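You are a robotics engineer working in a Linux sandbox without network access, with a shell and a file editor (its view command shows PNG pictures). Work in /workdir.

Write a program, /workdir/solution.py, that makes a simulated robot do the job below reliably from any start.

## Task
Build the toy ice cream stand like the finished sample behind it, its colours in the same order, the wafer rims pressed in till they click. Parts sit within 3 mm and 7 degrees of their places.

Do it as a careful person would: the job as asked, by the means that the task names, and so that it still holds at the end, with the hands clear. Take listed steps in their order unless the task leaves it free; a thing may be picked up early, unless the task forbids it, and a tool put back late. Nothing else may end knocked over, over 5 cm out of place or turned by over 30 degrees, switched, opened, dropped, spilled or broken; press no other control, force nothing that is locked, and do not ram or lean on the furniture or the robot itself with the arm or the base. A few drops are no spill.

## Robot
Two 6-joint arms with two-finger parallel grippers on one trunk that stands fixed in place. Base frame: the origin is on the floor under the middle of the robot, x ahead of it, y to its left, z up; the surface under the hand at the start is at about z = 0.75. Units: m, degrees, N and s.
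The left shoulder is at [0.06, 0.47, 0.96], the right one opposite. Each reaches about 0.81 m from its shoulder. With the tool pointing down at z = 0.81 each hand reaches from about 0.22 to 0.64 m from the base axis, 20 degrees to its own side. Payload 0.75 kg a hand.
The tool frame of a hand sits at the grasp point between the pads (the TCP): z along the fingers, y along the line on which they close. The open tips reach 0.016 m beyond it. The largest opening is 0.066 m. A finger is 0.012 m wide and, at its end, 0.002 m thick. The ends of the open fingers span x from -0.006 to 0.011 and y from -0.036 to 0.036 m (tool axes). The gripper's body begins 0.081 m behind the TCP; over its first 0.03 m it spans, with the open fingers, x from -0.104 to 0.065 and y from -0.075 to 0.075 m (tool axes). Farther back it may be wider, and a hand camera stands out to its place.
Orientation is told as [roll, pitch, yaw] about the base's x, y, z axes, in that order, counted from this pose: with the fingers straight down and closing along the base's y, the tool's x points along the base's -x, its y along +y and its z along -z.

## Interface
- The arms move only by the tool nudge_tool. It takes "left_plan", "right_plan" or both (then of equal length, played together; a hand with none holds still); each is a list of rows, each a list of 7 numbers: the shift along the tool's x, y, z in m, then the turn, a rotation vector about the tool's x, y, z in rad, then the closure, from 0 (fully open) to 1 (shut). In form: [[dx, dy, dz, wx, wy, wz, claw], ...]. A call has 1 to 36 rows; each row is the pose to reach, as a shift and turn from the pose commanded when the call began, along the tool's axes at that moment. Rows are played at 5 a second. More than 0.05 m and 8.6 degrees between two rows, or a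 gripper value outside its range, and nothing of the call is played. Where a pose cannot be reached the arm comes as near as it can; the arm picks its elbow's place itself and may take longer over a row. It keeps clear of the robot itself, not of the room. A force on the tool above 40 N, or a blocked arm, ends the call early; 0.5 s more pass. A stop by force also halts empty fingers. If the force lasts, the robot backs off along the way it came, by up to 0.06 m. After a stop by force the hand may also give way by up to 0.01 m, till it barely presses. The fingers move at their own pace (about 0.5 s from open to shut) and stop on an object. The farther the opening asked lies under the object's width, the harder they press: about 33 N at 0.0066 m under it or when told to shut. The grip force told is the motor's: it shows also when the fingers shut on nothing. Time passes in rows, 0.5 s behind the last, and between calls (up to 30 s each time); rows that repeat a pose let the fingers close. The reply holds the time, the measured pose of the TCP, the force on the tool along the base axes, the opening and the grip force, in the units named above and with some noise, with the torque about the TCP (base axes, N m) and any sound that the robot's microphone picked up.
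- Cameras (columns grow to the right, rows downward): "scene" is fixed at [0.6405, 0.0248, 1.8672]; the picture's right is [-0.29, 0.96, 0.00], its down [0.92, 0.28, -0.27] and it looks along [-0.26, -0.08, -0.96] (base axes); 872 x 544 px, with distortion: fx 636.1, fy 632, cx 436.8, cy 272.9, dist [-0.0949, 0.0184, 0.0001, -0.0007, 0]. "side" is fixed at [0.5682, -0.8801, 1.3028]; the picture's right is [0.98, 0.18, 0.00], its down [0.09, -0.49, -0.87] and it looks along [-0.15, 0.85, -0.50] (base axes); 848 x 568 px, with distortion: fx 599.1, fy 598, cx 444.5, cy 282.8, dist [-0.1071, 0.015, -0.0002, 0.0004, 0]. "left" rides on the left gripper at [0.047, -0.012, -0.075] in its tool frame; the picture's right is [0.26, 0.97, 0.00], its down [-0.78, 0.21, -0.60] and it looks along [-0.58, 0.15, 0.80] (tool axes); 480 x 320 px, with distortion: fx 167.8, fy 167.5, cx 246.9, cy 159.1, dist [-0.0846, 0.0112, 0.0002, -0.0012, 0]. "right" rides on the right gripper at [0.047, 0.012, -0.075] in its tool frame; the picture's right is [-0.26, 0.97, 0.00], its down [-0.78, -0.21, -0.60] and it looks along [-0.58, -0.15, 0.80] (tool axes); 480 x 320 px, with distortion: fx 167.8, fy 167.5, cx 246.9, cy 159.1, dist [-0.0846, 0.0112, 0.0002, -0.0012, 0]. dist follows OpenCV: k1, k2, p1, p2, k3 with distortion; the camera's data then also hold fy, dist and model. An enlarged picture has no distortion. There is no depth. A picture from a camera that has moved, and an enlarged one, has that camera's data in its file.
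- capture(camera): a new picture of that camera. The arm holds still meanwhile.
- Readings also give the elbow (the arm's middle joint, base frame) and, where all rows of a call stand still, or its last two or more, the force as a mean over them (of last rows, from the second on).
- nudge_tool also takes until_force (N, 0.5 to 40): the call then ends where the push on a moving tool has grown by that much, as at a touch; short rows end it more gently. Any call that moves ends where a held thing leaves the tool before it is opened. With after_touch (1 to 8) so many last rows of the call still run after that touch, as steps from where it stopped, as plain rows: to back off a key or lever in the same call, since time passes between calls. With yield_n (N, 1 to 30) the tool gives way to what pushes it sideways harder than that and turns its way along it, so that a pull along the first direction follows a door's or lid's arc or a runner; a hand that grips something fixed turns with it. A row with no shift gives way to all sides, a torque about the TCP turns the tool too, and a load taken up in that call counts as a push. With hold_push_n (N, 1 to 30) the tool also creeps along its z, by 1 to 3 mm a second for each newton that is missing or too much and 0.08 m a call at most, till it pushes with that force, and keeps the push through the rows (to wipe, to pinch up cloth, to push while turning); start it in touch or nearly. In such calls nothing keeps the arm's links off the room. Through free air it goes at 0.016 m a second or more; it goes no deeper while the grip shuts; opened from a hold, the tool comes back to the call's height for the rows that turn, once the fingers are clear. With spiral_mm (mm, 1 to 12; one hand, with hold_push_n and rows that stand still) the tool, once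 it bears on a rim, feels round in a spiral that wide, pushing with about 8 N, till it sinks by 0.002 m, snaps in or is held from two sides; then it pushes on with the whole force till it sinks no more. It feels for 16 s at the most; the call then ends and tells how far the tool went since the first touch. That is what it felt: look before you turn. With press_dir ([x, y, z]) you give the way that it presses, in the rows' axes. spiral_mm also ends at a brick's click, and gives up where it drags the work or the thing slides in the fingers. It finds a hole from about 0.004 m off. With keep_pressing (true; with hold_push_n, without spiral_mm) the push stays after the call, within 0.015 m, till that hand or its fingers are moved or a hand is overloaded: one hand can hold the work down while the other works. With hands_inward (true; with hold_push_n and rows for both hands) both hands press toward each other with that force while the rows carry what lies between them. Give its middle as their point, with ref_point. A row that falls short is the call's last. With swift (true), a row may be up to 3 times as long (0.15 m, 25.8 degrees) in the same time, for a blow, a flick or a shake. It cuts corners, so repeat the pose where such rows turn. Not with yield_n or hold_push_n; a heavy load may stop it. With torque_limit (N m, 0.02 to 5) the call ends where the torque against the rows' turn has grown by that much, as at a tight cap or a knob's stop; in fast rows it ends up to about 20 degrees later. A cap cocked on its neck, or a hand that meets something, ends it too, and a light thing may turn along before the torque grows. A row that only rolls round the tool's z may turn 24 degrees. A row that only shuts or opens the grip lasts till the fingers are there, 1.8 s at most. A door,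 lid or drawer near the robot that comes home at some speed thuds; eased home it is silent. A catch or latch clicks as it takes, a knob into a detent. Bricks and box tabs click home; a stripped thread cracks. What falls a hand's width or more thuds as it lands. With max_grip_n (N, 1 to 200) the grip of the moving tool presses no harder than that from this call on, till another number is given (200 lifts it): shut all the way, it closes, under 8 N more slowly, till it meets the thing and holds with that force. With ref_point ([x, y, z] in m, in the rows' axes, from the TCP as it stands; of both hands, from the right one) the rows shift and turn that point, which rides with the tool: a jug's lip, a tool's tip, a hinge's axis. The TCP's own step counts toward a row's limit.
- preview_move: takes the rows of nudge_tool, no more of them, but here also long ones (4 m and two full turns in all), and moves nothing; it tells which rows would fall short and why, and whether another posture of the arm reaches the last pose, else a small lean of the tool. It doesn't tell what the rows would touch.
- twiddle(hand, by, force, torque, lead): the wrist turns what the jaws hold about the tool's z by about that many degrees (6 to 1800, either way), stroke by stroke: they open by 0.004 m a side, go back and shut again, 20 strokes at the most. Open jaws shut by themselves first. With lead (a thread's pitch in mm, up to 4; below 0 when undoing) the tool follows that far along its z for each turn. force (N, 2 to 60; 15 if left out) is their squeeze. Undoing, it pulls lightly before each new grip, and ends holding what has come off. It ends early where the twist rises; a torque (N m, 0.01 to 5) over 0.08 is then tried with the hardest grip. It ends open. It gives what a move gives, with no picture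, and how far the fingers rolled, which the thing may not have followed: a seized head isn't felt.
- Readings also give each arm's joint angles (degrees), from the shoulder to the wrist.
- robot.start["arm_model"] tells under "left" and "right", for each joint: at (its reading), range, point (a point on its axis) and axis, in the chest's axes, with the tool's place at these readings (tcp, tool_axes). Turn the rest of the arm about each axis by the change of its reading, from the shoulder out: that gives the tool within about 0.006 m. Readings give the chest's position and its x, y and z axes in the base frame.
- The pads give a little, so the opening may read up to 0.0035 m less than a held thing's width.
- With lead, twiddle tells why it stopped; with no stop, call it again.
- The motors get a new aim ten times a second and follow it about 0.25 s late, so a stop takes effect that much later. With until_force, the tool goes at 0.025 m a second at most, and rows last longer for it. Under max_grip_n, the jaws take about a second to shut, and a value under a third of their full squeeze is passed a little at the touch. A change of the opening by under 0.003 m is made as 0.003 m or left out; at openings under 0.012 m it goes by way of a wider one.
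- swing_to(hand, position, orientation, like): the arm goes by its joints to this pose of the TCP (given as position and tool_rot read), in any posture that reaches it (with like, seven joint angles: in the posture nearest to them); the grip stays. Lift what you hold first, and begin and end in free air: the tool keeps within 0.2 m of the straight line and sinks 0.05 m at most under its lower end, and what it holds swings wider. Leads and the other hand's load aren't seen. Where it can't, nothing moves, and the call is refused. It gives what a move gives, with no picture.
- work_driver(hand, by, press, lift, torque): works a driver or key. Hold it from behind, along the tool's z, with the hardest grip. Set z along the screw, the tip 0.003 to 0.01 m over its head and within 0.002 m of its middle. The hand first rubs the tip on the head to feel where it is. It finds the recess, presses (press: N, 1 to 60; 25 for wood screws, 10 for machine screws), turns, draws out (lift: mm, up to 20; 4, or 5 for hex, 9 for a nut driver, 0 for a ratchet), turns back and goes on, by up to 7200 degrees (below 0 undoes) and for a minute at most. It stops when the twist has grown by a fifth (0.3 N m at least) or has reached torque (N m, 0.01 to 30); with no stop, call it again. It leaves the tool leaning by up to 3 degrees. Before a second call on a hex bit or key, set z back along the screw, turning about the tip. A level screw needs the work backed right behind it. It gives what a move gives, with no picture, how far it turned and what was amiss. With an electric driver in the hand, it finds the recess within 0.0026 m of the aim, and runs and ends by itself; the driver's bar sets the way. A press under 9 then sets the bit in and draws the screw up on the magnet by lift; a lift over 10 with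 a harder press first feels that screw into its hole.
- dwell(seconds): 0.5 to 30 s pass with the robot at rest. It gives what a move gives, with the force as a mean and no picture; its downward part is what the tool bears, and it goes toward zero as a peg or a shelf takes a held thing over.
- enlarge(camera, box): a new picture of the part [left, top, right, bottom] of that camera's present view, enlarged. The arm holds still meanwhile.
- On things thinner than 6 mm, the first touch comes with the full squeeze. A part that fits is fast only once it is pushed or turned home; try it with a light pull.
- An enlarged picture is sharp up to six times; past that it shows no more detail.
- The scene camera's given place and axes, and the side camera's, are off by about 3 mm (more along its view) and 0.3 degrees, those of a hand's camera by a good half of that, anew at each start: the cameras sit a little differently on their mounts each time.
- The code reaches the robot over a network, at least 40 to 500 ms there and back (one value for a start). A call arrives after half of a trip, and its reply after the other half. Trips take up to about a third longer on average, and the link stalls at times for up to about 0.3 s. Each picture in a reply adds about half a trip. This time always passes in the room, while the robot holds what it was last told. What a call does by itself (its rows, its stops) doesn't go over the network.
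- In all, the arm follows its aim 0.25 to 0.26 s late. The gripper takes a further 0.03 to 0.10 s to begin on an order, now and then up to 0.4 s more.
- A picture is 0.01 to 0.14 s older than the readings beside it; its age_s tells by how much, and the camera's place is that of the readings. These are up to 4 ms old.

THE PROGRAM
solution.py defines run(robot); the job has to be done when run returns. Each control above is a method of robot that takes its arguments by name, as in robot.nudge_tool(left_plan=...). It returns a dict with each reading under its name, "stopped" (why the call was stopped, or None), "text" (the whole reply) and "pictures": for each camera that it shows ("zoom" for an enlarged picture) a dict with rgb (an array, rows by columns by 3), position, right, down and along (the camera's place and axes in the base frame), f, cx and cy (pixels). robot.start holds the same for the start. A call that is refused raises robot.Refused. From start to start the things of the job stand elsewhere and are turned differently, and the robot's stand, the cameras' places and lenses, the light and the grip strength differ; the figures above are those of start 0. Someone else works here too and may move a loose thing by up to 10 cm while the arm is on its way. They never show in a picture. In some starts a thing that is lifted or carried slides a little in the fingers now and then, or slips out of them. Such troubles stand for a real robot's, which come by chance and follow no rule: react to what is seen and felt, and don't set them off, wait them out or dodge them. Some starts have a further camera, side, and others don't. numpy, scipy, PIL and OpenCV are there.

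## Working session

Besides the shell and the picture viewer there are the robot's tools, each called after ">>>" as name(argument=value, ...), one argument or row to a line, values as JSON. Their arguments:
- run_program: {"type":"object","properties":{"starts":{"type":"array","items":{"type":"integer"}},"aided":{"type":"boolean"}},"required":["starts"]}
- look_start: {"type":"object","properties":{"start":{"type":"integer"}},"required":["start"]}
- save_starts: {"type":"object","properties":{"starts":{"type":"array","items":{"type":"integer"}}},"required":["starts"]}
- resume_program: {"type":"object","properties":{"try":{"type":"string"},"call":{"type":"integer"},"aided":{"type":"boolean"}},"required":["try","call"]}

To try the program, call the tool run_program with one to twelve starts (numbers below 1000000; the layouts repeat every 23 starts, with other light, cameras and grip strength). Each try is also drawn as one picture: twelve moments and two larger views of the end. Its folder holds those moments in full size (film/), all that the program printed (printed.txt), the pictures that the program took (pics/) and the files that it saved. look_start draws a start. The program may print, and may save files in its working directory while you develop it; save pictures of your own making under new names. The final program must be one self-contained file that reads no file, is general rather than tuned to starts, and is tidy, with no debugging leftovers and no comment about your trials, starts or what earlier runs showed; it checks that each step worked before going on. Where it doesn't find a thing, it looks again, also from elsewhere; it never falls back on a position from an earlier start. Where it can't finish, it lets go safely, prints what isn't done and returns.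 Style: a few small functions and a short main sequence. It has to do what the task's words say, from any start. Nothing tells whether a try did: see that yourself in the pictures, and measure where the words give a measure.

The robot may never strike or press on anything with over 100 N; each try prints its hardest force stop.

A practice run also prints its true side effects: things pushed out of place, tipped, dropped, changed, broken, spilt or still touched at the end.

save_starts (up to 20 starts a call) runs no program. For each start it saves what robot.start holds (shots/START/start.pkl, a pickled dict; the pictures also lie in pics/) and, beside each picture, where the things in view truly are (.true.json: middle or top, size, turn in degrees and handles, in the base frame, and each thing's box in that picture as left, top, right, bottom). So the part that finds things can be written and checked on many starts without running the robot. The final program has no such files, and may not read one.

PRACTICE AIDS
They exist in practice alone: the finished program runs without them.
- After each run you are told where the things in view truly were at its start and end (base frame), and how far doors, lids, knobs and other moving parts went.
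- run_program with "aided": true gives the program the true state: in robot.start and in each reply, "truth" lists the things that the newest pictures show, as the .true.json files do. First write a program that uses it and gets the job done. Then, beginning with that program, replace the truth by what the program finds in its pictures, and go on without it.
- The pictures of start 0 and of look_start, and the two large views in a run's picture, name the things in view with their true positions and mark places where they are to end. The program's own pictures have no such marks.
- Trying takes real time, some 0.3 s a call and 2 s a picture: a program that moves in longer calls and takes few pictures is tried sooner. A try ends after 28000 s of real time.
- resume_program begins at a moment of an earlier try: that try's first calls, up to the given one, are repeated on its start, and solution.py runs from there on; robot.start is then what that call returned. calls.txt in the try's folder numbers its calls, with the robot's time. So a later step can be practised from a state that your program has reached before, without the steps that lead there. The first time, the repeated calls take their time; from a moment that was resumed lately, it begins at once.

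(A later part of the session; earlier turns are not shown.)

```bash
cd /workdir && cat src/p1_*.py src/p2_*.py
```

```text
"""Builds the toy ice cream stand like the sample behind it.

The overhead camera finds the parts.  The hand cameras tell where a hand truly is and how a part
sits in its fingers, by fitting the parts' known outlines to the picture.  Every grasp is planned
together with its placement, so that the arm can reach both and touches nothing else.
"""
import copy
import functools
import itertools

import cv2
import numpy as np
from scipy.optimize import least_squares, linear_sum_assignment
from scipy.spatial.distance import cdist
from scipy.spatial.transform import Rotation

MM, DEG, TINY = 1e-3, np.pi / 180, 1e-5
TABLE = 0.75
ORIGIN, UP = np.zeros(3), np.array([0.0, 0.0, 1.0])


class Failed(Exception):
    """A step did not work out."""


# ---------------------------------------------------------------- poses

def norm(v):
    return np.linalg.norm(v, axis=-1)


def unit(v):
    return v / np.maximum(norm(v), 1e-12)[..., None]


def turn(vector):
    """Rotation matrices of rotation vectors."""
    vector = np.array(vector, float)
    return Rotation.from_rotvec(vector.reshape(-1, 3)).as_matrix().reshape(vector.shape + (3,))


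def rx(angle):
    return turn(np.multiply.outer(angle, [1, 0, 0]))


def ry(angle):
    return turn(np.multiply.outer(angle, [0, 1, 0]))


def rz(angle):
    return turn(np.multiply.outer(angle, UP))


def pose(R=np.eye(3), p=(0, 0, 0)):
    T = np.zeros(np.broadcast_shapes(np.shape(R)[:-2], np.shape(p)[:-1]) + (4, 4))
    T[..., :3, :3], T[..., :3, 3], T[..., 3, 3] = R, p, 1
    return T


def shift(x=0.0, y=0.0, z=0.0):
    return pose(p=(x, y, z))


def above(T, height):
    return pose(p=np.multiply.outer(height, UP)) @ T


inv = np.linalg.inv


def apply(T, points):
    """Points moved by a pose, or by each of many poses."""
    return points @ np.swapaxes(T[..., :3, :3], -1, -2) + (T[..., None, :3, 3] if T.ndim > 2 else T[:3, 3])


def twist(x, pivot=ORIGIN):
    """The motion that turns by x[3:] about the pivot and shifts by x[:3]."""
    R = turn(x[..., 3:])
    return pose(R, pivot + x[..., :3] - R @ pivot)


def untwist(T, pivot=ORIGIN):
    return np.r_[apply(T, pivot) - pivot, Rotation.from_matrix(T[:3, :3]).as_rotvec()]


def apart(A, B):
    """Distance and angle between two poses."""
    x = untwist(B @ inv(A), A[:3, 3])
    return norm(x[:3]), norm(x[3:])


def tilt_of(T):
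    return np.arccos(np.clip(T[..., 2, 2], -1, 1))


def wrap(angle):
    return (angle + np.pi) % (2 * np.pi) - np.pi


# ---------------------------------------------------------------- shapes (sizes in mm)

def ring(n, radius, z, x=0):
    a = np.arange(n) * 2 * np.pi / n
    return np.c_[x + radius * np.cos(a), radius * np.sin(a), np.full(n, z)] * MM


def hexagon(flats, z, x=0):
    return ring(6, flats / np.sqrt(3), z, x)


def oblong(x0, x1, y0, y1, z):
    return np.array([(x1, y1, z), (x0, y1, z), (x0, y0, z), (x1, y0, z)]) * MM


def octagon(length, width, cut, z):
    a, b = length / 2, width / 2
    half = [(a, b - cut), (a - cut, b), (cut - a, b), (-a, b - cut)]
    return np.array([(s * x, s * y, z) for s in (1, -1) for x, y in half]) * MM


class Solid:
    """A convex body through a stack of outlines.  An edge is its two ends and two face normals."""

    def __init__(self, *outlines):
        V = np.array(outlines)
        W = np.roll(V, -1, 1)
        side = unit(np.cross(W[1:] - V[:-1], V[1:] - W[:-1]))
        cap = np.broadcast_to(UP, V[:1].shape)
        faces = np.concatenate([-cap, side, cap])
        normals = np.vstack([-UP, side.reshape(-1, 3), UP])
        anchors = np.vstack([V[0, 0], V[:-1].reshape(-1, 3), V[-1, 0]])
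        self.normals, self.offsets = normals, (normals * anchors).sum(1)
        self.corners = V.reshape(-1, 3)
        self.middle = self.corners.mean(0)
        self.radius = norm(self.corners - self.middle).max()
        self.edges = np.concatenate([np.stack([V, W, faces[:-1], faces[1:]], 2).reshape(-1, 4, 3),
                                     np.stack([V[:-1], V[1:], side, np.roll(side, 1, 1)], 2).reshape(-1, 4, 3)])

    def distance(self, points):
        return (points @ self.normals.T - self.offsets).max(-1)


def box(x0, x1, y0, y1, z0, z1):
    return Solid(oblong(x0, x1, y0, y1, z0), oblong(x0, x1, y0, y1, z1))


def lathe(n, *profile):
    return Solid(*[ring(n, radius, z) for radius, z in profile])


def hexagonal(*profile):
    return Solid(*[hexagon(flats, z) for flats, z in profile])


def hole_edges(outline):
    ends, up = np.roll(outline, -1, 0), np.broadcast_to(UP, outline.shape)
    return np.stack([outline, ends, up, unit(np.cross(up, ends - outline))], 1)


class Shape:
    """Solids with holes in their top, and points along the edges that show in pictures."""

    def __init__(self, solids, holes=(), step=2.5, top_only=False):
        self.solids, self.holes = solids, holes
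        self.corners = np.vstack([s.corners for s in solids])
        self.middle = (self.corners.min(0) + self.corners.max(0)) / 2
        self.radius = norm(self.corners - self.middle).max()
        E = np.concatenate([s.edges for s in solids] + [hole_edges(h) for h in holes])
        if top_only:
            E = E[E[:, :2, 2].min(1) > self.corners[:, 2].max() - 1e-5]
        counts = np.maximum(1, np.round(norm(E[:, 1] - E[:, 0]) / (step * MM))).astype(int)
        t = np.concatenate([(np.arange(n) + .5) / n for n in counts])[:, None]
        E = np.repeat(E, counts, 0)
        self.points, self.along = E[:, 0] * (1 - t) + E[:, 1] * t, unit(E[:, 1] - E[:, 0])
        self.faces = E[:, 2:]
        self.sharp = (E[:, 2] * E[:, 3]).sum(1) < .7
        self.skin = self.surface_points()

    def distance(self, points):
        return np.min([s.distance(points) for s in self.solids], 0)

    def surface_points(self, cell=6 * MM):
        """Points about a cell apart all over the surface, for keeping clear of it."""
        low, high = self.corners.min(0), self.corners.max(0)
        grid = np.stack(np.meshgrid(*[np.linspace(a, b, int((b - a) / cell) + 2) for a, b in zip(low, high)]), -1)
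        found = [self.corners]
        for solid in self.solids:
            P = grid.reshape(-1, 3)
            P = P[np.abs(solid.distance(P)) < cell * .7]
            for _ in range(3):
                gaps = P @ solid.normals.T - solid.offsets
                P = P - solid.normals[gaps.argmax(1)] * gaps.max(1)[:, None]
            found.append(P)
        P = np.vstack(found)
        return P[np.unique(np.round(P / (cell * .6)), axis=0, return_index=True)[1]]


SOCKET_X, CONE_X = 108, 68
SHAPES = {
    'base': Shape([Solid(octagon(260, 92, 12, 0), octagon(260, 92, 12, 16))],
                  [hexagon(25, 16, x) for x in (-SOCKET_X, SOCKET_X)], 4, top_only=True),
    'deck': Shape([Solid(octagon(244, 55.8, 8, 0), octagon(244, 55.8, 8, 10))],
                  [hexagon(36, 10, x) for x in (-CONE_X, 0, CONE_X)]
                  + [ring(16, 6.8, 10, x) for x in (-SOCKET_X, SOCKET_X)], 4),
    'pillar': Shape([hexagonal((23.8, 0), (23.8, 63.2), (22.5, 63.9)), lathe(16, (6, 63.9), (6, 77), (4.05, 80))]),
    'cone': Shape([hexagonal((1.6, 0), (47.5, 69.5))], [hexagon(42, 69.5)]),
    'rim': Shape([hexagonal((34.8, 0), (41.6, 8.4)), hexagonal((50.9, 8.4), (50.9, 16), (49, 17))],
                 [ring(16, 8.5, 17)]),
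    'scoop': Shape([lathe(24, *[(22.85 * np.cos(a), 28.9 + 22.85 * np.sin(a)) for a in np.arange(-24, 90, 12) * DEG]),
                    lathe(22, *[(np.tile([r + tooth, r - tooth], 11), z)
                                for r, tooth, z in ((21.1, 1, 14.05), (23.5, 1.15, 17), (23.3, .8, 23), (22, 0, 26))]),
                    lathe(16, (4.55, 0), (6.35, 2), (6.35, 14.05))], step=3),
    'rack': Shape([box(-108, 108, -28, 28, 56, 66), box(-108, 108, -42, 42, 0, 6),
                   box(-108, -98, -28, 28, 6, 56), box(98, 108, -28, 28, 6, 56)],
                  [hexagon(36, 66, x) for x in (-CONE_X, 0, CONE_X)], 5),
    'board': Shape([box(-108, 108, -32, 32, 0, 19)], [ring(16, 7, 19, x) for x in (-CONE_X, 0, CONE_X)], 5),
    'plinth': Shape([box(-145, 145, -55, 55, 0, 50)], step=6),
}


TIP = 16.5 * MM


@functools.cache
def hand_shape(gap):
    """The gripper in its tool frame, with the fingertips this many mm apart."""
    sections = [(-70, -24, 29, 8.2, 26), (-48, -23, 29, 6.1, 25.5), (-20, -13.5, 19, 3.5, 17.5), (16.5, -.5, 10, 0, 2)]
    fingers = [Solid(*[oblong(x0, x1, *sorted((s * (gap / 2 + y0), s * (gap / 2 + y1))), z) for z, x0, x1, y0, y1 in sections])
               for s in (1, -1)]
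    pads = [box(-6, 6, y, y + 3, -16, 16) for y in (gap / 2, -gap / 2 - 3)]
    return fingers + pads + [box(-24, 24, -79, 79, -96, -65), box(-38, 34, -64, 64, -100, -86), box(20, 69, -29, 29, -96, -61),
                             box(-113, -30, -28, 28, -140, -86), box(-39, 29, -39, 39, -225, -96)]


class Thing:
    def __init__(self, kind, T, colour=None):
        self.kind, self.T, self.shape = kind, T, SHAPES[kind]
        self.colour = colour or COLOUR_OF[kind]

    @property
    def middle(self):
        return apply(self.T, self.shape.middle)

    def at(self, T):
        return Thing(self.kind, T, self.colour)

    def sits_at(self, T, beside, higher):
        """Whether its middle is no farther beside where it would be at T, and no corner farther above."""
        rise = (apply(self.T, self.shape.corners) - apply(T, self.shape.corners))[:, 2]
        return norm((self.middle - apply(T, self.shape.middle))[:2]) < beside and -12 * MM < rise.min() and rise.max() < higher


COLOUR_OF = {'base': 'white', 'deck': 'teal', 'pillar': 'red', 'cone': 'brown', 'rim': 'tan',
             'rack': 'wood', 'board': 'wood', 'plinth': 'wood'}
FLAVOURS = ('pink', 'green', 'purple')

# Where each part belongs, in the frame of the base.
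PILLAR_Z, DECK_Z, CONE_Z, RIM_Z, SCOOP_Z = np.array([4, 68, 26, 87.1, 89.7]) * MM


def place_of(kind, slot):
    across = {'pillar': SOCKET_X, 'deck': 0}.get(kind, CONE_X) * slot * MM
    return shift(across, 0, {'pillar': PILLAR_Z, 'deck': DECK_Z, 'cone': CONE_Z, 'rim': RIM_Z, 'scoop': SCOOP_Z}[kind])


def seats(holder, kind):
    """The poses of parts of this kind in the holes of a holder."""
    height = {('rack', 'cone'): 14 * MM, ('board', 'scoop'): 5 * MM}.get((holder.kind, kind))
    return [holder.T @ shift(x * MM, 0, height) for x in (-CONE_X, 0, CONE_X) if height]


def sample_things(T, flavours=('any',) * 3):
    """The finished stand on its plinth."""
    base = T @ shift(z=50 * MM)
    things = [Thing('plinth', T), Thing('base', base)]
    things += [Thing(kind, base @ place_of(kind, slot)) for kind, slots in
               (('pillar', (-1, 1)), ('deck', (0,)), ('cone', (-1, 0, 1)), ('rim', (-1, 0, 1))) for slot in slots]
    return things + [Thing('scoop', base @ place_of('scoop', slot), f) for slot, f in zip((-1, 0, 1), flavours)]


# ---------------------------------------------------------------- pictures

# log(red/green), log(blue/green) and log brightness against the table's; spread of the brightness below and above
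PALETTE = {
    'table': (0, 0, 0, .6, .15), 'shade': (-.03, .1, -1.2, .7, .5), 'mat': (-.24, .03, -.1, .5, .3),
    'white': (-.05, .1, .25, .12, .3), 'teal': (-.8, .17, -.5, .6, .4), 'red': (.95, -.03, -.85, .6, .4),
    'brown': (.42, -.15, -1.1, 1., .25), 'tan': (.15, -.27, -.18, .3, .25), 'wood': (.2, -.19, -.55, .6, .17),
    'pink': (.46, .3, -.15, .6, .3), 'green': (-.45, -.24, -.25, .45, .3), 'purple': (.24, .73, -.45, .6, .4),
    'toy': (-.66, -.52, -.8, .6, .3), 'yellow': (.08, -1.1, -.5, .6, .4),
    'pale red': (.45, .07, -.5, .3, .2), 'pale brown': (.24, 0, -.9, .5, .25),
}
BACKGROUND = ('table', 'shade', 'mat')


def kindred(colour):
    return {'tan': ('tan', 'wood'), 'wood': ('tan', 'wood'), 'red': ('red', 'pale red'), 'brown': ('brown', 'pale brown'),
            'any': FLAVOURS}.get(colour, (colour,))


def colour_shares(rgb, table):
    """For each pixel, how likely it is to be of each colour of the palette."""
    rel = np.log(rgb + 3) - np.log(table + 3).astype(np.float32)
    u, v, bright = rel[..., 0] - rel[..., 1], rel[..., 2] - rel[..., 1], rel.mean(-1)
    grain = .035 + 1.2 / (rgb.mean(-1) + 8)
    odds = {}
    for name, (cu, cv, level, below, above) in PALETTE.items():
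        size = float(np.hypot(cu, cv))
        a, b = (cu / size, cv / size) if size else (1, 0)
        along, across = grain + .2 * size, grain + .07 * size
        far = (((u - cu) * a + (v - cv) * b) / along) ** 2 + (((v - cv) * a - (u - cu) * b) / across) ** 2
        far += ((bright - level) / np.where(bright < level, np.float32(below), np.float32(above))) ** 2
        odds[name] = (1 + far / 8) ** -5.5 / (along * across * (below + above))
    total = sum(odds.values())
    return {name: share / total for name, share in odds.items()}


class View:
    """A picture.  T is its camera's pose, q the joint angles of a hand camera's arm, blind what the fingers hide."""

    def __init__(self, picture, camera=None):
        self.rgb = picture['rgb'].astype(np.float32)
        self.size = np.array(self.rgb.shape[1::-1])
        U, _, Vt = np.linalg.svd(np.c_[picture['right'], picture['down'], picture['along']])
        self.T = pose(U @ Vt, picture['position'])
        self.focal = np.array([picture['f'], picture.get('fy', picture['f'])])
        self.centre = np.array([picture['cx'], picture['cy']])
        self.dist = np.array(picture.get('dist', np.zeros(5)), float)
        self.camera, self.q = camera, None
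        self.table, self.blind, self.memory = camera and camera.table, np.zeros(self.rgb.shape[:2], np.uint8), {}

    @property
    def eye(self):
        return self.T[:3, 3]

    def project(self, points):
        Q = (points - self.eye) @ self.T[:3, :3]
        depth = np.maximum(Q[..., 2], 1e-3)
        x, y = np.clip(Q[..., 0] / depth, -3, 3), np.clip(Q[..., 1] / depth, -3, 3)
        r = x * x + y * y
        k1, k2, p1, p2, _ = self.dist
        k = 1 + k1 * r + k2 * r * r
        bent = np.stack([x * k + 2 * p1 * x * y + p2 * (r + 2 * x * x), y * k + p1 * (r + 2 * y * y) + 2 * p2 * x * y], -1)
        return bent * self.focal + self.centre

    def ground(self, pixels, z):
        """The points at height z that these pixels show."""
        flat = (np.reshape(pixels, (-1, 1, 2)) - self.centre) / self.focal
        flat = cv2.undistortPoints(flat, np.eye(3), self.dist)[:, 0]
        rays = np.c_[flat, np.ones(len(flat))] @ self.T[:3, :3].T
        return self.eye + rays * ((z - self.eye[2]) / rays[:, 2])[:, None]

    def shows(self, pixels, margin=3):
        inside = ((pixels > margin) & (pixels < self.size - 1 - margin)).all(-1)
        return inside & (self.lookup(self.blind, pixels) == 0)

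    def lookup(self, image, pixels):
        index = np.clip(np.round(pixels), 0, self.size - 1).astype(int)
        return image[index[..., 1], index[..., 0]]

    def scale(self, point):
        """Pixels to the metre at this point."""
        return self.focal[0] / norm(point - self.eye)

    def share(self, *colours):
        """How likely each pixel is to be of one of these colours."""
        if 'shares' not in self.memory:
            self.memory['shares'] = colour_shares(cv2.GaussianBlur(self.rgb, (0, 0), .7), self.table)
        if colours not in self.memory:
            self.memory[colours] = sum(self.memory['shares'][colour] for colour in colours)
        return self.memory[colours]

    def around(self, pixel, factor, size):
        """A smaller view, scaled by factor, with this pixel in its middle."""
        part = copy.copy(self)
        part.size = np.array(size)
        offset = part.size // 2 - pixel * factor
        part.focal, part.centre = self.focal * factor, self.centre * factor + offset
        part.blind = np.zeros(part.size[::-1], np.uint8)
        return part

    def lit(self, things):
        """Takes the colour of the bare table top as the measure of all colours, if enough of it shows."""
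        grid = np.stack(np.meshgrid(np.arange(.26, .7, .012), np.arange(-.42, .42, .012), [TABLE]), -1).reshape(-1, 3)
        pixels = self.project(grid)
        colours = self.lookup(self.rgb, pixels[self.shows(pixels) & ~hidden(grid, self.eye, things, .01)])
        if len(colours) < 150:
            colours = self.rgb[self.blind == 0] if self.table is None else np.array([self.table])
        self.table = self.camera.table = np.median(colours[colours[:, 1] >= np.percentile(colours[:, 1], 35)], 0)
        return self

    def paint(self, solids, T, mask=None):
        """The mask of what these solids cover."""
        mask = np.zeros_like(self.blind) if mask is None else mask
        for solid in solids:
            points = apply(T, np.linspace(solid.edges[:, 0], solid.edges[:, 1], 4).reshape(-1, 3))
            points = points[(points - self.eye) @ self.T[:3, 2] > .005]
            if len(points):
                cv2.fillConvexPoly(mask, cv2.convexHull(np.round(self.project(points) * 4).astype(np.int32)), 1, shift=2)
        return mask


def hidden(points, eye, things, grow=0.0):
    """Which of the points lie behind one of the things."""
    out = np.zeros(len(points), bool)
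    for thing in things:
        back = inv(thing.T)
        P = apply(back, points)
        rays = apply(back, eye) - P
        length, rays = norm(rays), unit(rays)
        for solid in thing.shape.solids:
            nearest = P + rays * np.clip(((solid.middle - P) * rays).sum(1), 0, length)[:, None]
            i = np.flatnonzero(norm(nearest - solid.middle) < solid.radius + grow)
            if len(i):
                slope = rays[i] @ solid.normals.T
                t = (solid.offsets + grow - P[i] @ solid.normals.T) / np.where(np.abs(slope) < 1e-9, 1e-9, slope)
                out[i] |= np.where(slope < 0, t, 0).max(1) < np.minimum(np.where(slope >= 0, t, 9).min(1), length[i])
    return out


class Outline:
    """The edge points of a thing that a view should show: each with its pixel, its outward normal
    in the picture, and whether it borders on the background (else it is a crease)."""

    def __init__(self, thing, view, others=()):
        shape, R = thing.shape, thing.T[:3, :3]
        facing = (unit(apply(inv(thing.T), view.eye) - shape.points)[:, None] * shape.faces).sum(2)
        turning = facing.prod(1) < 0
        i = np.flatnonzero(turning | (shape.sharp & (facing.min(1) > .2)) | (thing.kind == 'base'))
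        i = i[view.shows(view.project(apply(thing.T, shape.points[i])))]
        points = apply(thing.T, shape.points[i])
        seen = ~hidden(points, view.eye, [thing], -.2 * MM) & ~hidden(points, view.eye, others, .7 * MM)
        i, self.points = i[seen], points[seen]
        self.pixels = view.project(self.points)
        along = view.project(self.points + shape.along[i] @ R.T * 1e-4) - self.pixels
        self.length = np.clip(norm(along) / 1e-4 / view.scale(self.points), 0, 1)
        outward = view.project(self.points + shape.faces[i].sum(1) @ R.T * 1e-4) - self.pixels
        normals = unit(along)[:, ::-1] * [1, -1]
        self.normals = normals * np.where((outward * normals).sum(1) < 0, -1, 1)[:, None]
        beyond = self.points + unit(self.points - view.eye) * .15
        before_itself = hidden(beyond + unit(shape.faces[i].sum(1) @ R.T) * 2 * MM, view.eye, [thing])
        self.border = turning[i] & ~before_itself
        self.colours = kindred(thing.colour) + kindred('brown') * (thing.colour == 'red')
        if thing.kind == 'base':
            self.border[:] = True

    def measure(self, view, reach):
        """How far along each normal the edge truly lies, and how clearly it shows (0 to 1)."""
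        steps = np.arange(-reach - 2.5, reach + 2.6, .5)
        sideways = self.normals[:, ::-1] * [1, -1]
        lines = (self.pixels[:, None] + steps[:, None] * self.normals[:, None]).astype(np.float32)

        def read(image, side=0):
            return cv2.remap(image, lines + side * sideways[:, None].astype(np.float32), None, cv2.INTER_LINEAR,
                             borderMode=cv2.BORDER_REPLICATE)

        profile = sum(read(view.rgb, side) for side in (-1, 0, 1)) / 3
        slope = norm(profile[:, 5:-2] - profile[:, 2:-5])
        own = read(view.share(*self.colours))
        inner, outer = np.maximum(own[:, :-7], own[:, 1:-6]), np.minimum(own[:, 7:], own[:, 6:-1])
        fitting = np.where(self.border[:, None], inner * (1 - .85 * outer), .5 * np.maximum(inner, outer) * (reach < 4))
        places = (steps[3:-4] + steps[4:-3]) / 2
        left, mid, right = slope[:, :-2], slope[:, 1:-1], slope[:, 2:]
        clear = (mid >= np.maximum(left, right)) * (fitting[:, 1:-1] * mid ** 2 / (mid ** 2 + 12 ** 2))
        best = (clear * np.exp(-.5 * (places[1:-1] / (reach + 1)) ** 2) * mid ** .3).argmax(1)
        left, mid, right, clear = (a[np.arange(len(a)), best] for a in (left, mid, right, clear))
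        return places[1:-1][best] + .25 * (left - right) / np.minimum(left - 2 * mid + right, -1e-6) * (clear > 0), clear


def edge_rows(thing, view, others, reach, motions):
    """One row for each edge point: how far the motions (each of size TINY) shift it in the picture, how far
    it is off, its weight, and whether it is on the border and shows clearly."""
    line = Outline(thing, view, [t for t in others if t is not thing])
    if not len(line.points):
        return np.zeros((0, len(motions) + 4))
    slopes = ((view.project(apply(motions, line.points)) - line.pixels) * line.normals).sum(2).T / TINY
    offsets, clear = line.measure(view, reach)
    density = np.clip(view.scale(line.points) * line.length * MM, .05, 1)
    return np.c_[slopes, offsets, clear * density, line.border, clear > .15]


def best_step(rows, reach, spread, so_far):
    """The step that fits most of the rows, and which of them it fits."""
    J, offsets, weights = rows[:, :-4], rows[:, -4], rows[:, -3]
    x, prior = np.zeros(len(spread)), np.diag(1 / np.square(spread))
    for width in (reach, reach * .6, reach * .4, reach * .4):
        w = weights / (1 + ((offsets - J @ x) / width) ** 2) ** 2 / (.5 + .15 * reach) ** 2
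        x = np.linalg.solve(J.T @ (J * w[:, None]) + prior, J.T @ (w * offsets) - prior @ so_far)
    return x, (np.abs(offsets - J @ x) < 1.2) & (rows[:, -1] > 0)


def align(things, views, frame, spread, others=(), reaches=(6, 4, 3, 2, 1.5), start=np.eye(4)):
    """The motion that lays the things' edges on those in the views; spread says how far it is expected to go,
    along and about the frame's axes.  Also returned: the share of their border that was found in place."""
    motion, jolts = start, frame @ twist(np.eye(6) * TINY) @ inv(frame)
    for reach in reaches:
        moved = [t.at(motion @ t.T) for t in things]
        rows = np.vstack([edge_rows(thing, view, moved + list(others), reach, jolts) for view in views for thing in moved])
        x, found = best_step(rows, reach, spread, untwist(inv(frame) @ motion @ frame))
        motion = frame @ twist(x) @ inv(frame) @ motion
    return motion, (found * rows[:, -2]).sum() / max(rows[:, -2].sum(), 15)


def border_found(things, view, others):
    """How many points of the things' border the view shows in place, and how many it should."""
    rows = np.vstack([edge_rows(thing, view, things + list(others), 1.5, np.eye(4)[None]) for thing in things])
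    return ((np.abs(rows[:, -4]) < 1.2) * rows[:, -2] * rows[:, -1]).sum(), max(rows[:, -2].sum(), 15)


def rough_align(things, view, frame, spread, others=(), rounds=4, tries=600):
    """A first guess for align where the things may be far off: the motion, among many drawn from
    the spread, that puts their colours inside their outlines and other colours outside."""
    rng = np.random.default_rng(0)
    best, width = np.zeros(6), np.array(spread, float)
    for _ in range(rounds):
        moved = [t.at(frame @ twist(best) @ inv(frame) @ t.T) for t in things]
        draws = best + np.vstack([np.zeros(6), rng.normal(size=(tries, 6)) * width])
        motions = frame @ twist(draws) @ inv(frame @ twist(best))
        score = -.3 * np.square(draws / spread).sum(1)
        for thing in moved:
            line = Outline(thing, view, [t for t in moved if t is not thing] + list(others))
            i = np.flatnonzero(line.border)
            i = i[::len(i) // 50 + 1]
            if len(i):
                blur = np.clip(norm(width[:3]) * view.scale(thing.middle) * .15 + norm(width[3:]) * 12, 1, 5)
                own = cv2.GaussianBlur(view.share(*line.colours), (0, 0), blur)
                pixels, step = view.project(apply(motions, line.points[i])), line.normals[i] * (1 + blur)
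                gain = view.lookup(own, pixels - step) - view.lookup(own, pixels + step)
                score += (gain * view.shows(pixels)).sum(1)
        elite = draws[np.argsort(-score)[:12]]
        best, width = elite[0], np.maximum(elite.std(0) * .6, width * .4)
    return frame @ twist(best) @ inv(frame)
```

```bash
cd /workdir && cat src/p3_*.py src/p5_*.py
```

```text
# ---------------------------------------------------------------- arms

UPPER, FORE, HAND, BEND = .3058, .3, .19975, 78.775 * DEG
HAND_TO_TOOL = np.array([[0, 0, 1.], [0, 1, 0], [-1, 0, 0]])
DOWN = np.diag([-1., 1, -1])
SIDES = {'left': 1, 'right': -1}
OPENING = 66 * MM
# The joints, here: waist, shoulder, elbow, forearm roll, wrist pitch, wrist roll.  Moves are planned between LOW and HIGH.
LOW, HIGH = np.array([[-150, -85, 20, -150, 7, -170], [150, 68.5, 165, 150, 120, 170]]) * DEG
STOPS = np.array([[-170, -100, 13, -174, 2, -174], [170, 69.8, 172, 174, 125, 174]]) * DEG
PLAY = np.array([.29, .47, .41, .1, .12, .15]) * DEG   # how far friction leaves each behind its aim
GIVE = np.array([0, .77, .71, 6.3, 3.3, 0]) * DEG      # how far each gives to the arm's weight
STIFFNESS = np.array([83, 245, 245, 52, 88, 50])       # N m / rad
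SCATTER = .13 * DEG                                    # of where each comes to rest


def links(q):
    """Elbow, wrist and tool pose, from the shoulder."""
    q = np.moveaxis(q, -1, 0)
    waist = rz(q[0])
    elbow = (waist @ ry(q[1] - BEND))[..., 0] * UPPER
    forearm = waist @ ry(q[1] + q[2] - np.pi / 2)
    wrist = elbow + forearm[..., 0] * FORE
    hand = forearm @ rx(q[3]) @ ry(q[4]) @ rx(q[5])
    return elbow, wrist, pose(hand @ HAND_TO_TOOL, wrist + hand[..., 0] * HAND)


def forward(q):
    return links(q)[2]


def backward(T):
    """The joint angles for tool poses; not a number where the arm is too short."""
    x, y, z = np.moveaxis(T[..., :3, 3] - HAND * T[..., :3, 2], -1, 0)
    c = (x * x + y * y + z * z - UPPER ** 2 - FORE ** 2) / (2 * UPPER * FORE)
    bend = np.arccos(np.where(np.abs(c) < 1, c, np.nan))
    rise = np.arctan2(z, np.hypot(x, y)) + np.arctan2(FORE * np.sin(bend), UPPER + FORE * c)
    waist = np.arctan2(y, x)
    M = np.swapaxes(rz(waist) @ ry(np.nan_to_num(bend - rise)), -1, -2) @ T[..., :3, :3] @ HAND_TO_TOOL.T
    return np.stack([waist, BEND - rise, np.pi / 2 - BEND + bend, np.arctan2(M[..., 1, 0], -M[..., 2, 0]),
                     np.arccos(np.clip(M[..., 0, 0], -1, 1)), np.arctan2(M[..., 0, 1], M[..., 0, 2])], -1)


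def in_range(q):
    return ((q > LOW) & (q < HIGH)).all(-1)


def sag(q, force=ORIGIN, point=ORIGIN):
    """By how much the aim of each joint has to lead it to bear the arm's weight and exert the force at this point of the tool."""
    elbow, wrist, T = links(q[..., None, :] + np.vstack([np.eye(6) * TINY, np.zeros(6)]))
    height = elbow[..., 2] / UPPER + .73 * (wrist - elbow)[..., 2] / FORE + .09 * T[..., 2, 2]
    work = (T[..., :3, :3] @ point + T[..., :3, 3]) @ force
    strain = GIVE * height[..., None] + work[..., None] / STIFFNESS
    return (np.diagonal(strain, 0, -2, -1) - strain[..., 6, :]) / TINY


def between(A, B, step, turn_step=5 * DEG, least=1):
    """Poses on the straight way from A to B, ending with B."""
    x = untwist(B @ inv(A), A[:3, 3])
    n = int(np.ceil(max(norm(x[:3]) / step, norm(x[3:]) / turn_step, least, 1)))
    return twist(np.outer(np.arange(1, n + 1) / n, x), A[:3, 3]) @ A


def joint_line(a, b):
    """Joint angles on the straight way from a to b, close enough for one row each."""
    fine = np.linspace(a, b, 200)
    T = forward(fine)
    shifts = norm(np.diff(T[:, :3, 3], axis=0)) / .03
    turns = norm(np.diff(T[:, :3, :3], axis=0).reshape(-1, 9)) / np.sqrt(2) / (6.5 * DEG)
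    rows = np.r_[0, np.cumsum(np.maximum(np.maximum(shifts, turns), np.abs(b - a).max() / 200 / (8 * DEG)) + 1e-9)]
    marks = np.linspace(0, rows[-1], int(rows[-1]) + 2)[1:]
    return a + np.outer(np.interp(marks, rows, np.linspace(0, 1, 200)), b - a)


class Arm:
    """One arm.  errors holds what its readings are off by: the joints' zeros, its stand, its camera's mount.
    load is the part in its fingers, with its pose in the tool's frame; taken is that pose when the part last
    shifted, and hold the grip on it."""

    SPREAD = np.r_[[2 * DEG] * 6, [.006, .006, .003], [.4 * DEG] * 3, [.0013, .0013, .0035], [.25 * DEG] * 3]

    def __init__(self, robot, name):
        self.robot, self.name, self.side = robot, name, SIDES[name]
        self.shoulder = np.array([.06, .47 * self.side, .96])
        self.errors, self.claw = np.zeros(18), 0.0
        self.table = self.load = self.taken = self.hold = None
        self.read(robot.start)
        self.aim, self.goal, self.doubt = self.q + sag(self.q), self.q, np.full(6, SCATTER ** 2)
        self.slack, self.strain = np.zeros(6), np.zeros(6)
        self.mount = inv(self.T) @ View(robot.start['pictures'][name]).T

    def read(self, reply):
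        self.reply, self.gap = reply, reply[self.name + '_finger_gap']
        self.q = np.radians(reply[self.name + '_joint angles'])[[0, 1, 3, 4, 5, 6]] * self.mirror(-self.side)
        R = Rotation.from_euler('xyz', reply[self.name + '_tool_rot'], degrees=True).as_matrix() @ DOWN
        self.read_pose(pose(R, reply[self.name + '_position']))

    def read_pose(self, T):
        """The pose is read more finely than the joints are."""
        q = backward(shift(*-self.shoulder) @ T)
        if np.abs(q - self.q).max() < 2 * DEG:
            self.q = q

    @staticmethod
    def mirror(side):
        return np.array([side, 1, 1, side, 1, side])

    def stand(self, errors):
        return shift(*self.shoulder) @ twist(errors[6:12])

    def tool_at(self, q, errors=None):
        errors = self.errors if errors is None else errors
        return self.stand(errors) @ forward(q + errors[:6])

    def camera_at(self, q, errors):
        return self.tool_at(q, errors) @ self.mount @ twist(errors[12:])

    def look(self, things):
        """A picture from the hand's camera."""
        view = View(self.robot.capture(camera=self.name)['pictures'][self.name], self)
        self.read_pose(view.T @ inv(self.mount))
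        view.q, view.T = self.q, self.camera_at(self.q, self.errors)
        view.blind = cv2.dilate(view.paint(hand_shape(round(self.gap / MM))[:2], self.T), np.ones((7, 7)))
        return view.lit(things)

    @staticmethod
    def zoom(whole, point, radius):
        """The part of a hand's picture around the point, as a camera that faces it would show it."""
        part, along = copy.copy(whole), unit(point - whole.eye)
        right = unit(np.cross(whole.T[:3, 1], along))
        part.T, part.dist, part.memory = pose(np.c_[right, np.cross(along, right), along], whole.eye), np.zeros(5), {}
        part.focal, half = whole.focal * 1.5, int(min(radius * whole.scale(point) * 1.5, 250))
        part.size, part.centre = np.full(2, 2 * half + 1), np.full(2, half)
        rays = np.dstack([*(np.mgrid[-half:half + 1, -half:half + 1][::-1] / part.focal[:, None, None]), np.ones(part.size)])
        pixels = whole.project(apply(part.T, rays)).astype(np.float32)
        part.rgb, part.blind = cv2.remap(whole.rgb, pixels, None, cv2.INTER_LINEAR), (~whole.shows(pixels)).astype(np.uint8)
        return part

    @property
    def T(self):
        return self.tool_at(self.q)

    @property
    def carried(self):
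        return self.load.at(self.T @ self.load.T)

    @property
    def holding(self):
        return self.load is not None and self.gap > 5 * MM

    def joints(self, T):
        return backward(inv(self.stand(self.errors)) @ T) - self.errors[:6]

    def play(self, aims):
        """Sends the joints' aims as rows."""
        if not np.isfinite(aims).all():
            raise Failed('out of reach')
        aims = np.clip(aims, *STOPS)
        rows = [[*untwist(T).tolist(), self.claw] for T in inv(forward(self.aim)) @ forward(aims)]
        try:
            self.read(self.robot.nudge_tool(**{self.name + '_plan': rows}))
        except self.robot.Refused as refusal:
            raise Failed(f'a move was refused: {refusal}') from refusal
        self.aim = aims[-1]
        if self.reply['stopped']:
            self.aim, self.goal, self.doubt = self.q, self.q, np.full(6, DEG ** 2)
            raise Failed(f'the {self.name} arm was stopped: {self.reply["stopped"]}')

    def follow(self, path):
        """Goes through these joint angles in free air, leading each joint by what weight and friction take.
        Where it arrives tells by how much the aims are off."""
        for first in range(0, len(path), 36):
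            part, before = path[first:first + 36], self.q
            self.slack *= len(path) > 1
            self.play(part + sag(part) + self.friction(self.q, part))
            self.goal, self.strain = part[-1], np.zeros(6)
            self.doubt += np.square(.01 * (self.q - before)) + np.square(.2 * SCATTER)
            rest = self.q + sag(self.q)
            slid = (np.abs(self.slack) == 1) & (np.abs(self.q - before) > SCATTER)
            gain = slid * self.doubt / (self.doubt + SCATTER ** 2)
            aim = self.aim + gain * (rest + PLAY * self.slack - self.aim)
            self.aim, self.doubt = np.clip(aim, rest - PLAY - 2 * SCATTER, rest + PLAY + 2 * SCATTER), self.doubt * (1 - gain)

    def friction(self, start, path):
        leads = []
        for step in np.diff([start, *path], axis=0):
            self.slack = np.clip(self.slack + step / SCATTER, -1, 1)
            leads.append(PLAY * self.slack)
        return leads

    def move(self, T, step=.02):
        self.follow(self.joints(between(self.T, T, step)))

    def slide(self, T, force=ORIGIN, point=ORIGIN, step=1.5 * MM):
        """Moves in touch with something: on from the last goal, whether or not the tool has reached that,
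        and more and more with this force at this point of the tool."""
        strain = sag(self.joints(T), force, point) - sag(self.joints(T))
        path = self.joints(between(self.tool_at(self.goal), T, step, 1.5 * DEG, np.abs(strain - self.strain).max() / (.4 * DEG))[-36:])
        self.play(path + sag(path) + self.friction(self.goal, path) + np.linspace(self.strain, strain, len(path) + 1)[1:])
        self.goal, self.strain = path[-1], strain

    def settle(self, T, within, tries=3):
        """Corrects the pose till the tool is this near to T."""
        for _ in range(tries):
            distance, angle = apart(T, self.T)
            if distance > within or angle > 1 * DEG:
                self.move(T)

    def line_up(self, T, point):
        """Brings this point of the tool over where it would be at T, ready for a move straight down."""
        self.move(T, .006)
        for _ in range(4):
            off = apply(self.T, point) - apply(T, point)
            if norm(off[:2]) > 1 * MM or off[2] < -2.5 * MM or apart(T, self.T)[1] > .7 * DEG:
                self.move(above(T, max(off[2], 0)))
        self.slack *= 0

    def grip(self, gap, **options):
        self.claw = float(np.clip(1 - gap / OPENING, 0, 1))
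        rows = [[0, 0, 0, 0, 0, 0, self.claw]] * 2
        self.read(self.robot.nudge_tool(**{self.name + '_plan': rows}, **options))


# ---------------------------------------------------------------- calibration

PARK = np.array([30, -28, 116, 0, 92, 0]) * DEG
LOOKOUTS = np.array([(-21, -5, 122, 0, 63, 0), (-10, 6, 116, -42, 53, -150), (-55, 34, 72, 20, 43, -120),
                     (-64, 4, 117, 35, 61, -60), (-32, 26, 80, 0, 93, -22), (-39, 25, 86, -6, 35, 0),
                     (-60, 28, 76, 0, 77, 90), (-27, 4, 121, 16, 20, 129)]) * DEG


def first_errors(arm, views, things):
    """The arm's errors roughly, from where each of its pictures seems to have been taken."""
    seen = []
    for view in views:
        view.T = arm.camera_at(view.q, arm.errors)
        sure = sum(share > .6 for _, _, share in seen) >= 3
        frame, how_far = pose(p=apply(view.T, -.03 * UP)), spread(4, 4, 1, 1) if sure else spread(10, 10, 3.5, 3.5)
        motion, share = align(things, [view], frame, how_far, start=rough_align(things, view, frame, how_far))
        seen.append((view.q, inv(motion) @ view.T, share))

        def misses(errors):
            off = [untwist(inv(T) @ arm.camera_at(q, errors)) * share ** 2 for q, T, share in seen]
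            return np.r_[(off / spread(2, 2, .4, .4)).ravel(), errors / arm.SPREAD]

        arm.errors = least_squares(misses, arm.errors, x_scale=arm.SPREAD, loss='soft_l1').x


def leeway(thing):
    """How far a thing may be from where the overhead camera saw it."""
    flat = tilt_of(thing.T) < 3 * DEG and thing.T[2, 3] < TABLE + 3 * MM
    return spread(4, .1, .02, 5) if flat else spread(4, 4, 5, 5)


def adjust(cameras, views, bodies, reaches=(3, 2, 1.5, 1.5)):
    """Fits the errors of all cameras and the poses of all bodies (lists of things) to the views at once."""
    spreads = [camera.SPREAD for camera in cameras] + [leeway(body[0]) for body in bodies]
    columns = np.split(np.arange(sum(map(len, spreads))), np.cumsum(list(map(len, spreads)))[:-1])
    x = np.concatenate([camera.errors for camera in cameras] + [np.zeros(6)] * len(bodies))
    things = sum(bodies, [])
    for reach in reaches:
        rows = []
        for view in views:
            camera = view.camera
            view.T = camera.camera_at(view.q, camera.errors)
            jolts = view.T @ inv([camera.camera_at(view.q, camera.errors + d) for d in np.eye(len(camera.SPREAD)) * TINY])
            for body, own in zip(bodies, columns[len(cameras):]):
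                motions = np.concatenate([jolts, twist(np.eye(6) * TINY, body[0].middle)])
                part = np.vstack([edge_rows(thing, view, things, reach, motions) for thing in body])
                rows.append(np.zeros((len(part), len(x) + 4)))
                rows[-1][:, np.r_[columns[cameras.index(camera)], own, -4:0]] = part
        step, _ = best_step(np.vstack(rows), reach, np.concatenate(spreads), x)
        x += step
        for camera, own in zip(cameras, columns):
            camera.errors = x[own]
        for body, own in zip(bodies, columns[len(cameras):]):
            motion = twist(step[own], body[0].middle)
            for thing in body:
                thing.T = motion @ thing.T
    for view in views:
        view.T = view.camera.camera_at(view.q, view.camera.errors)
```

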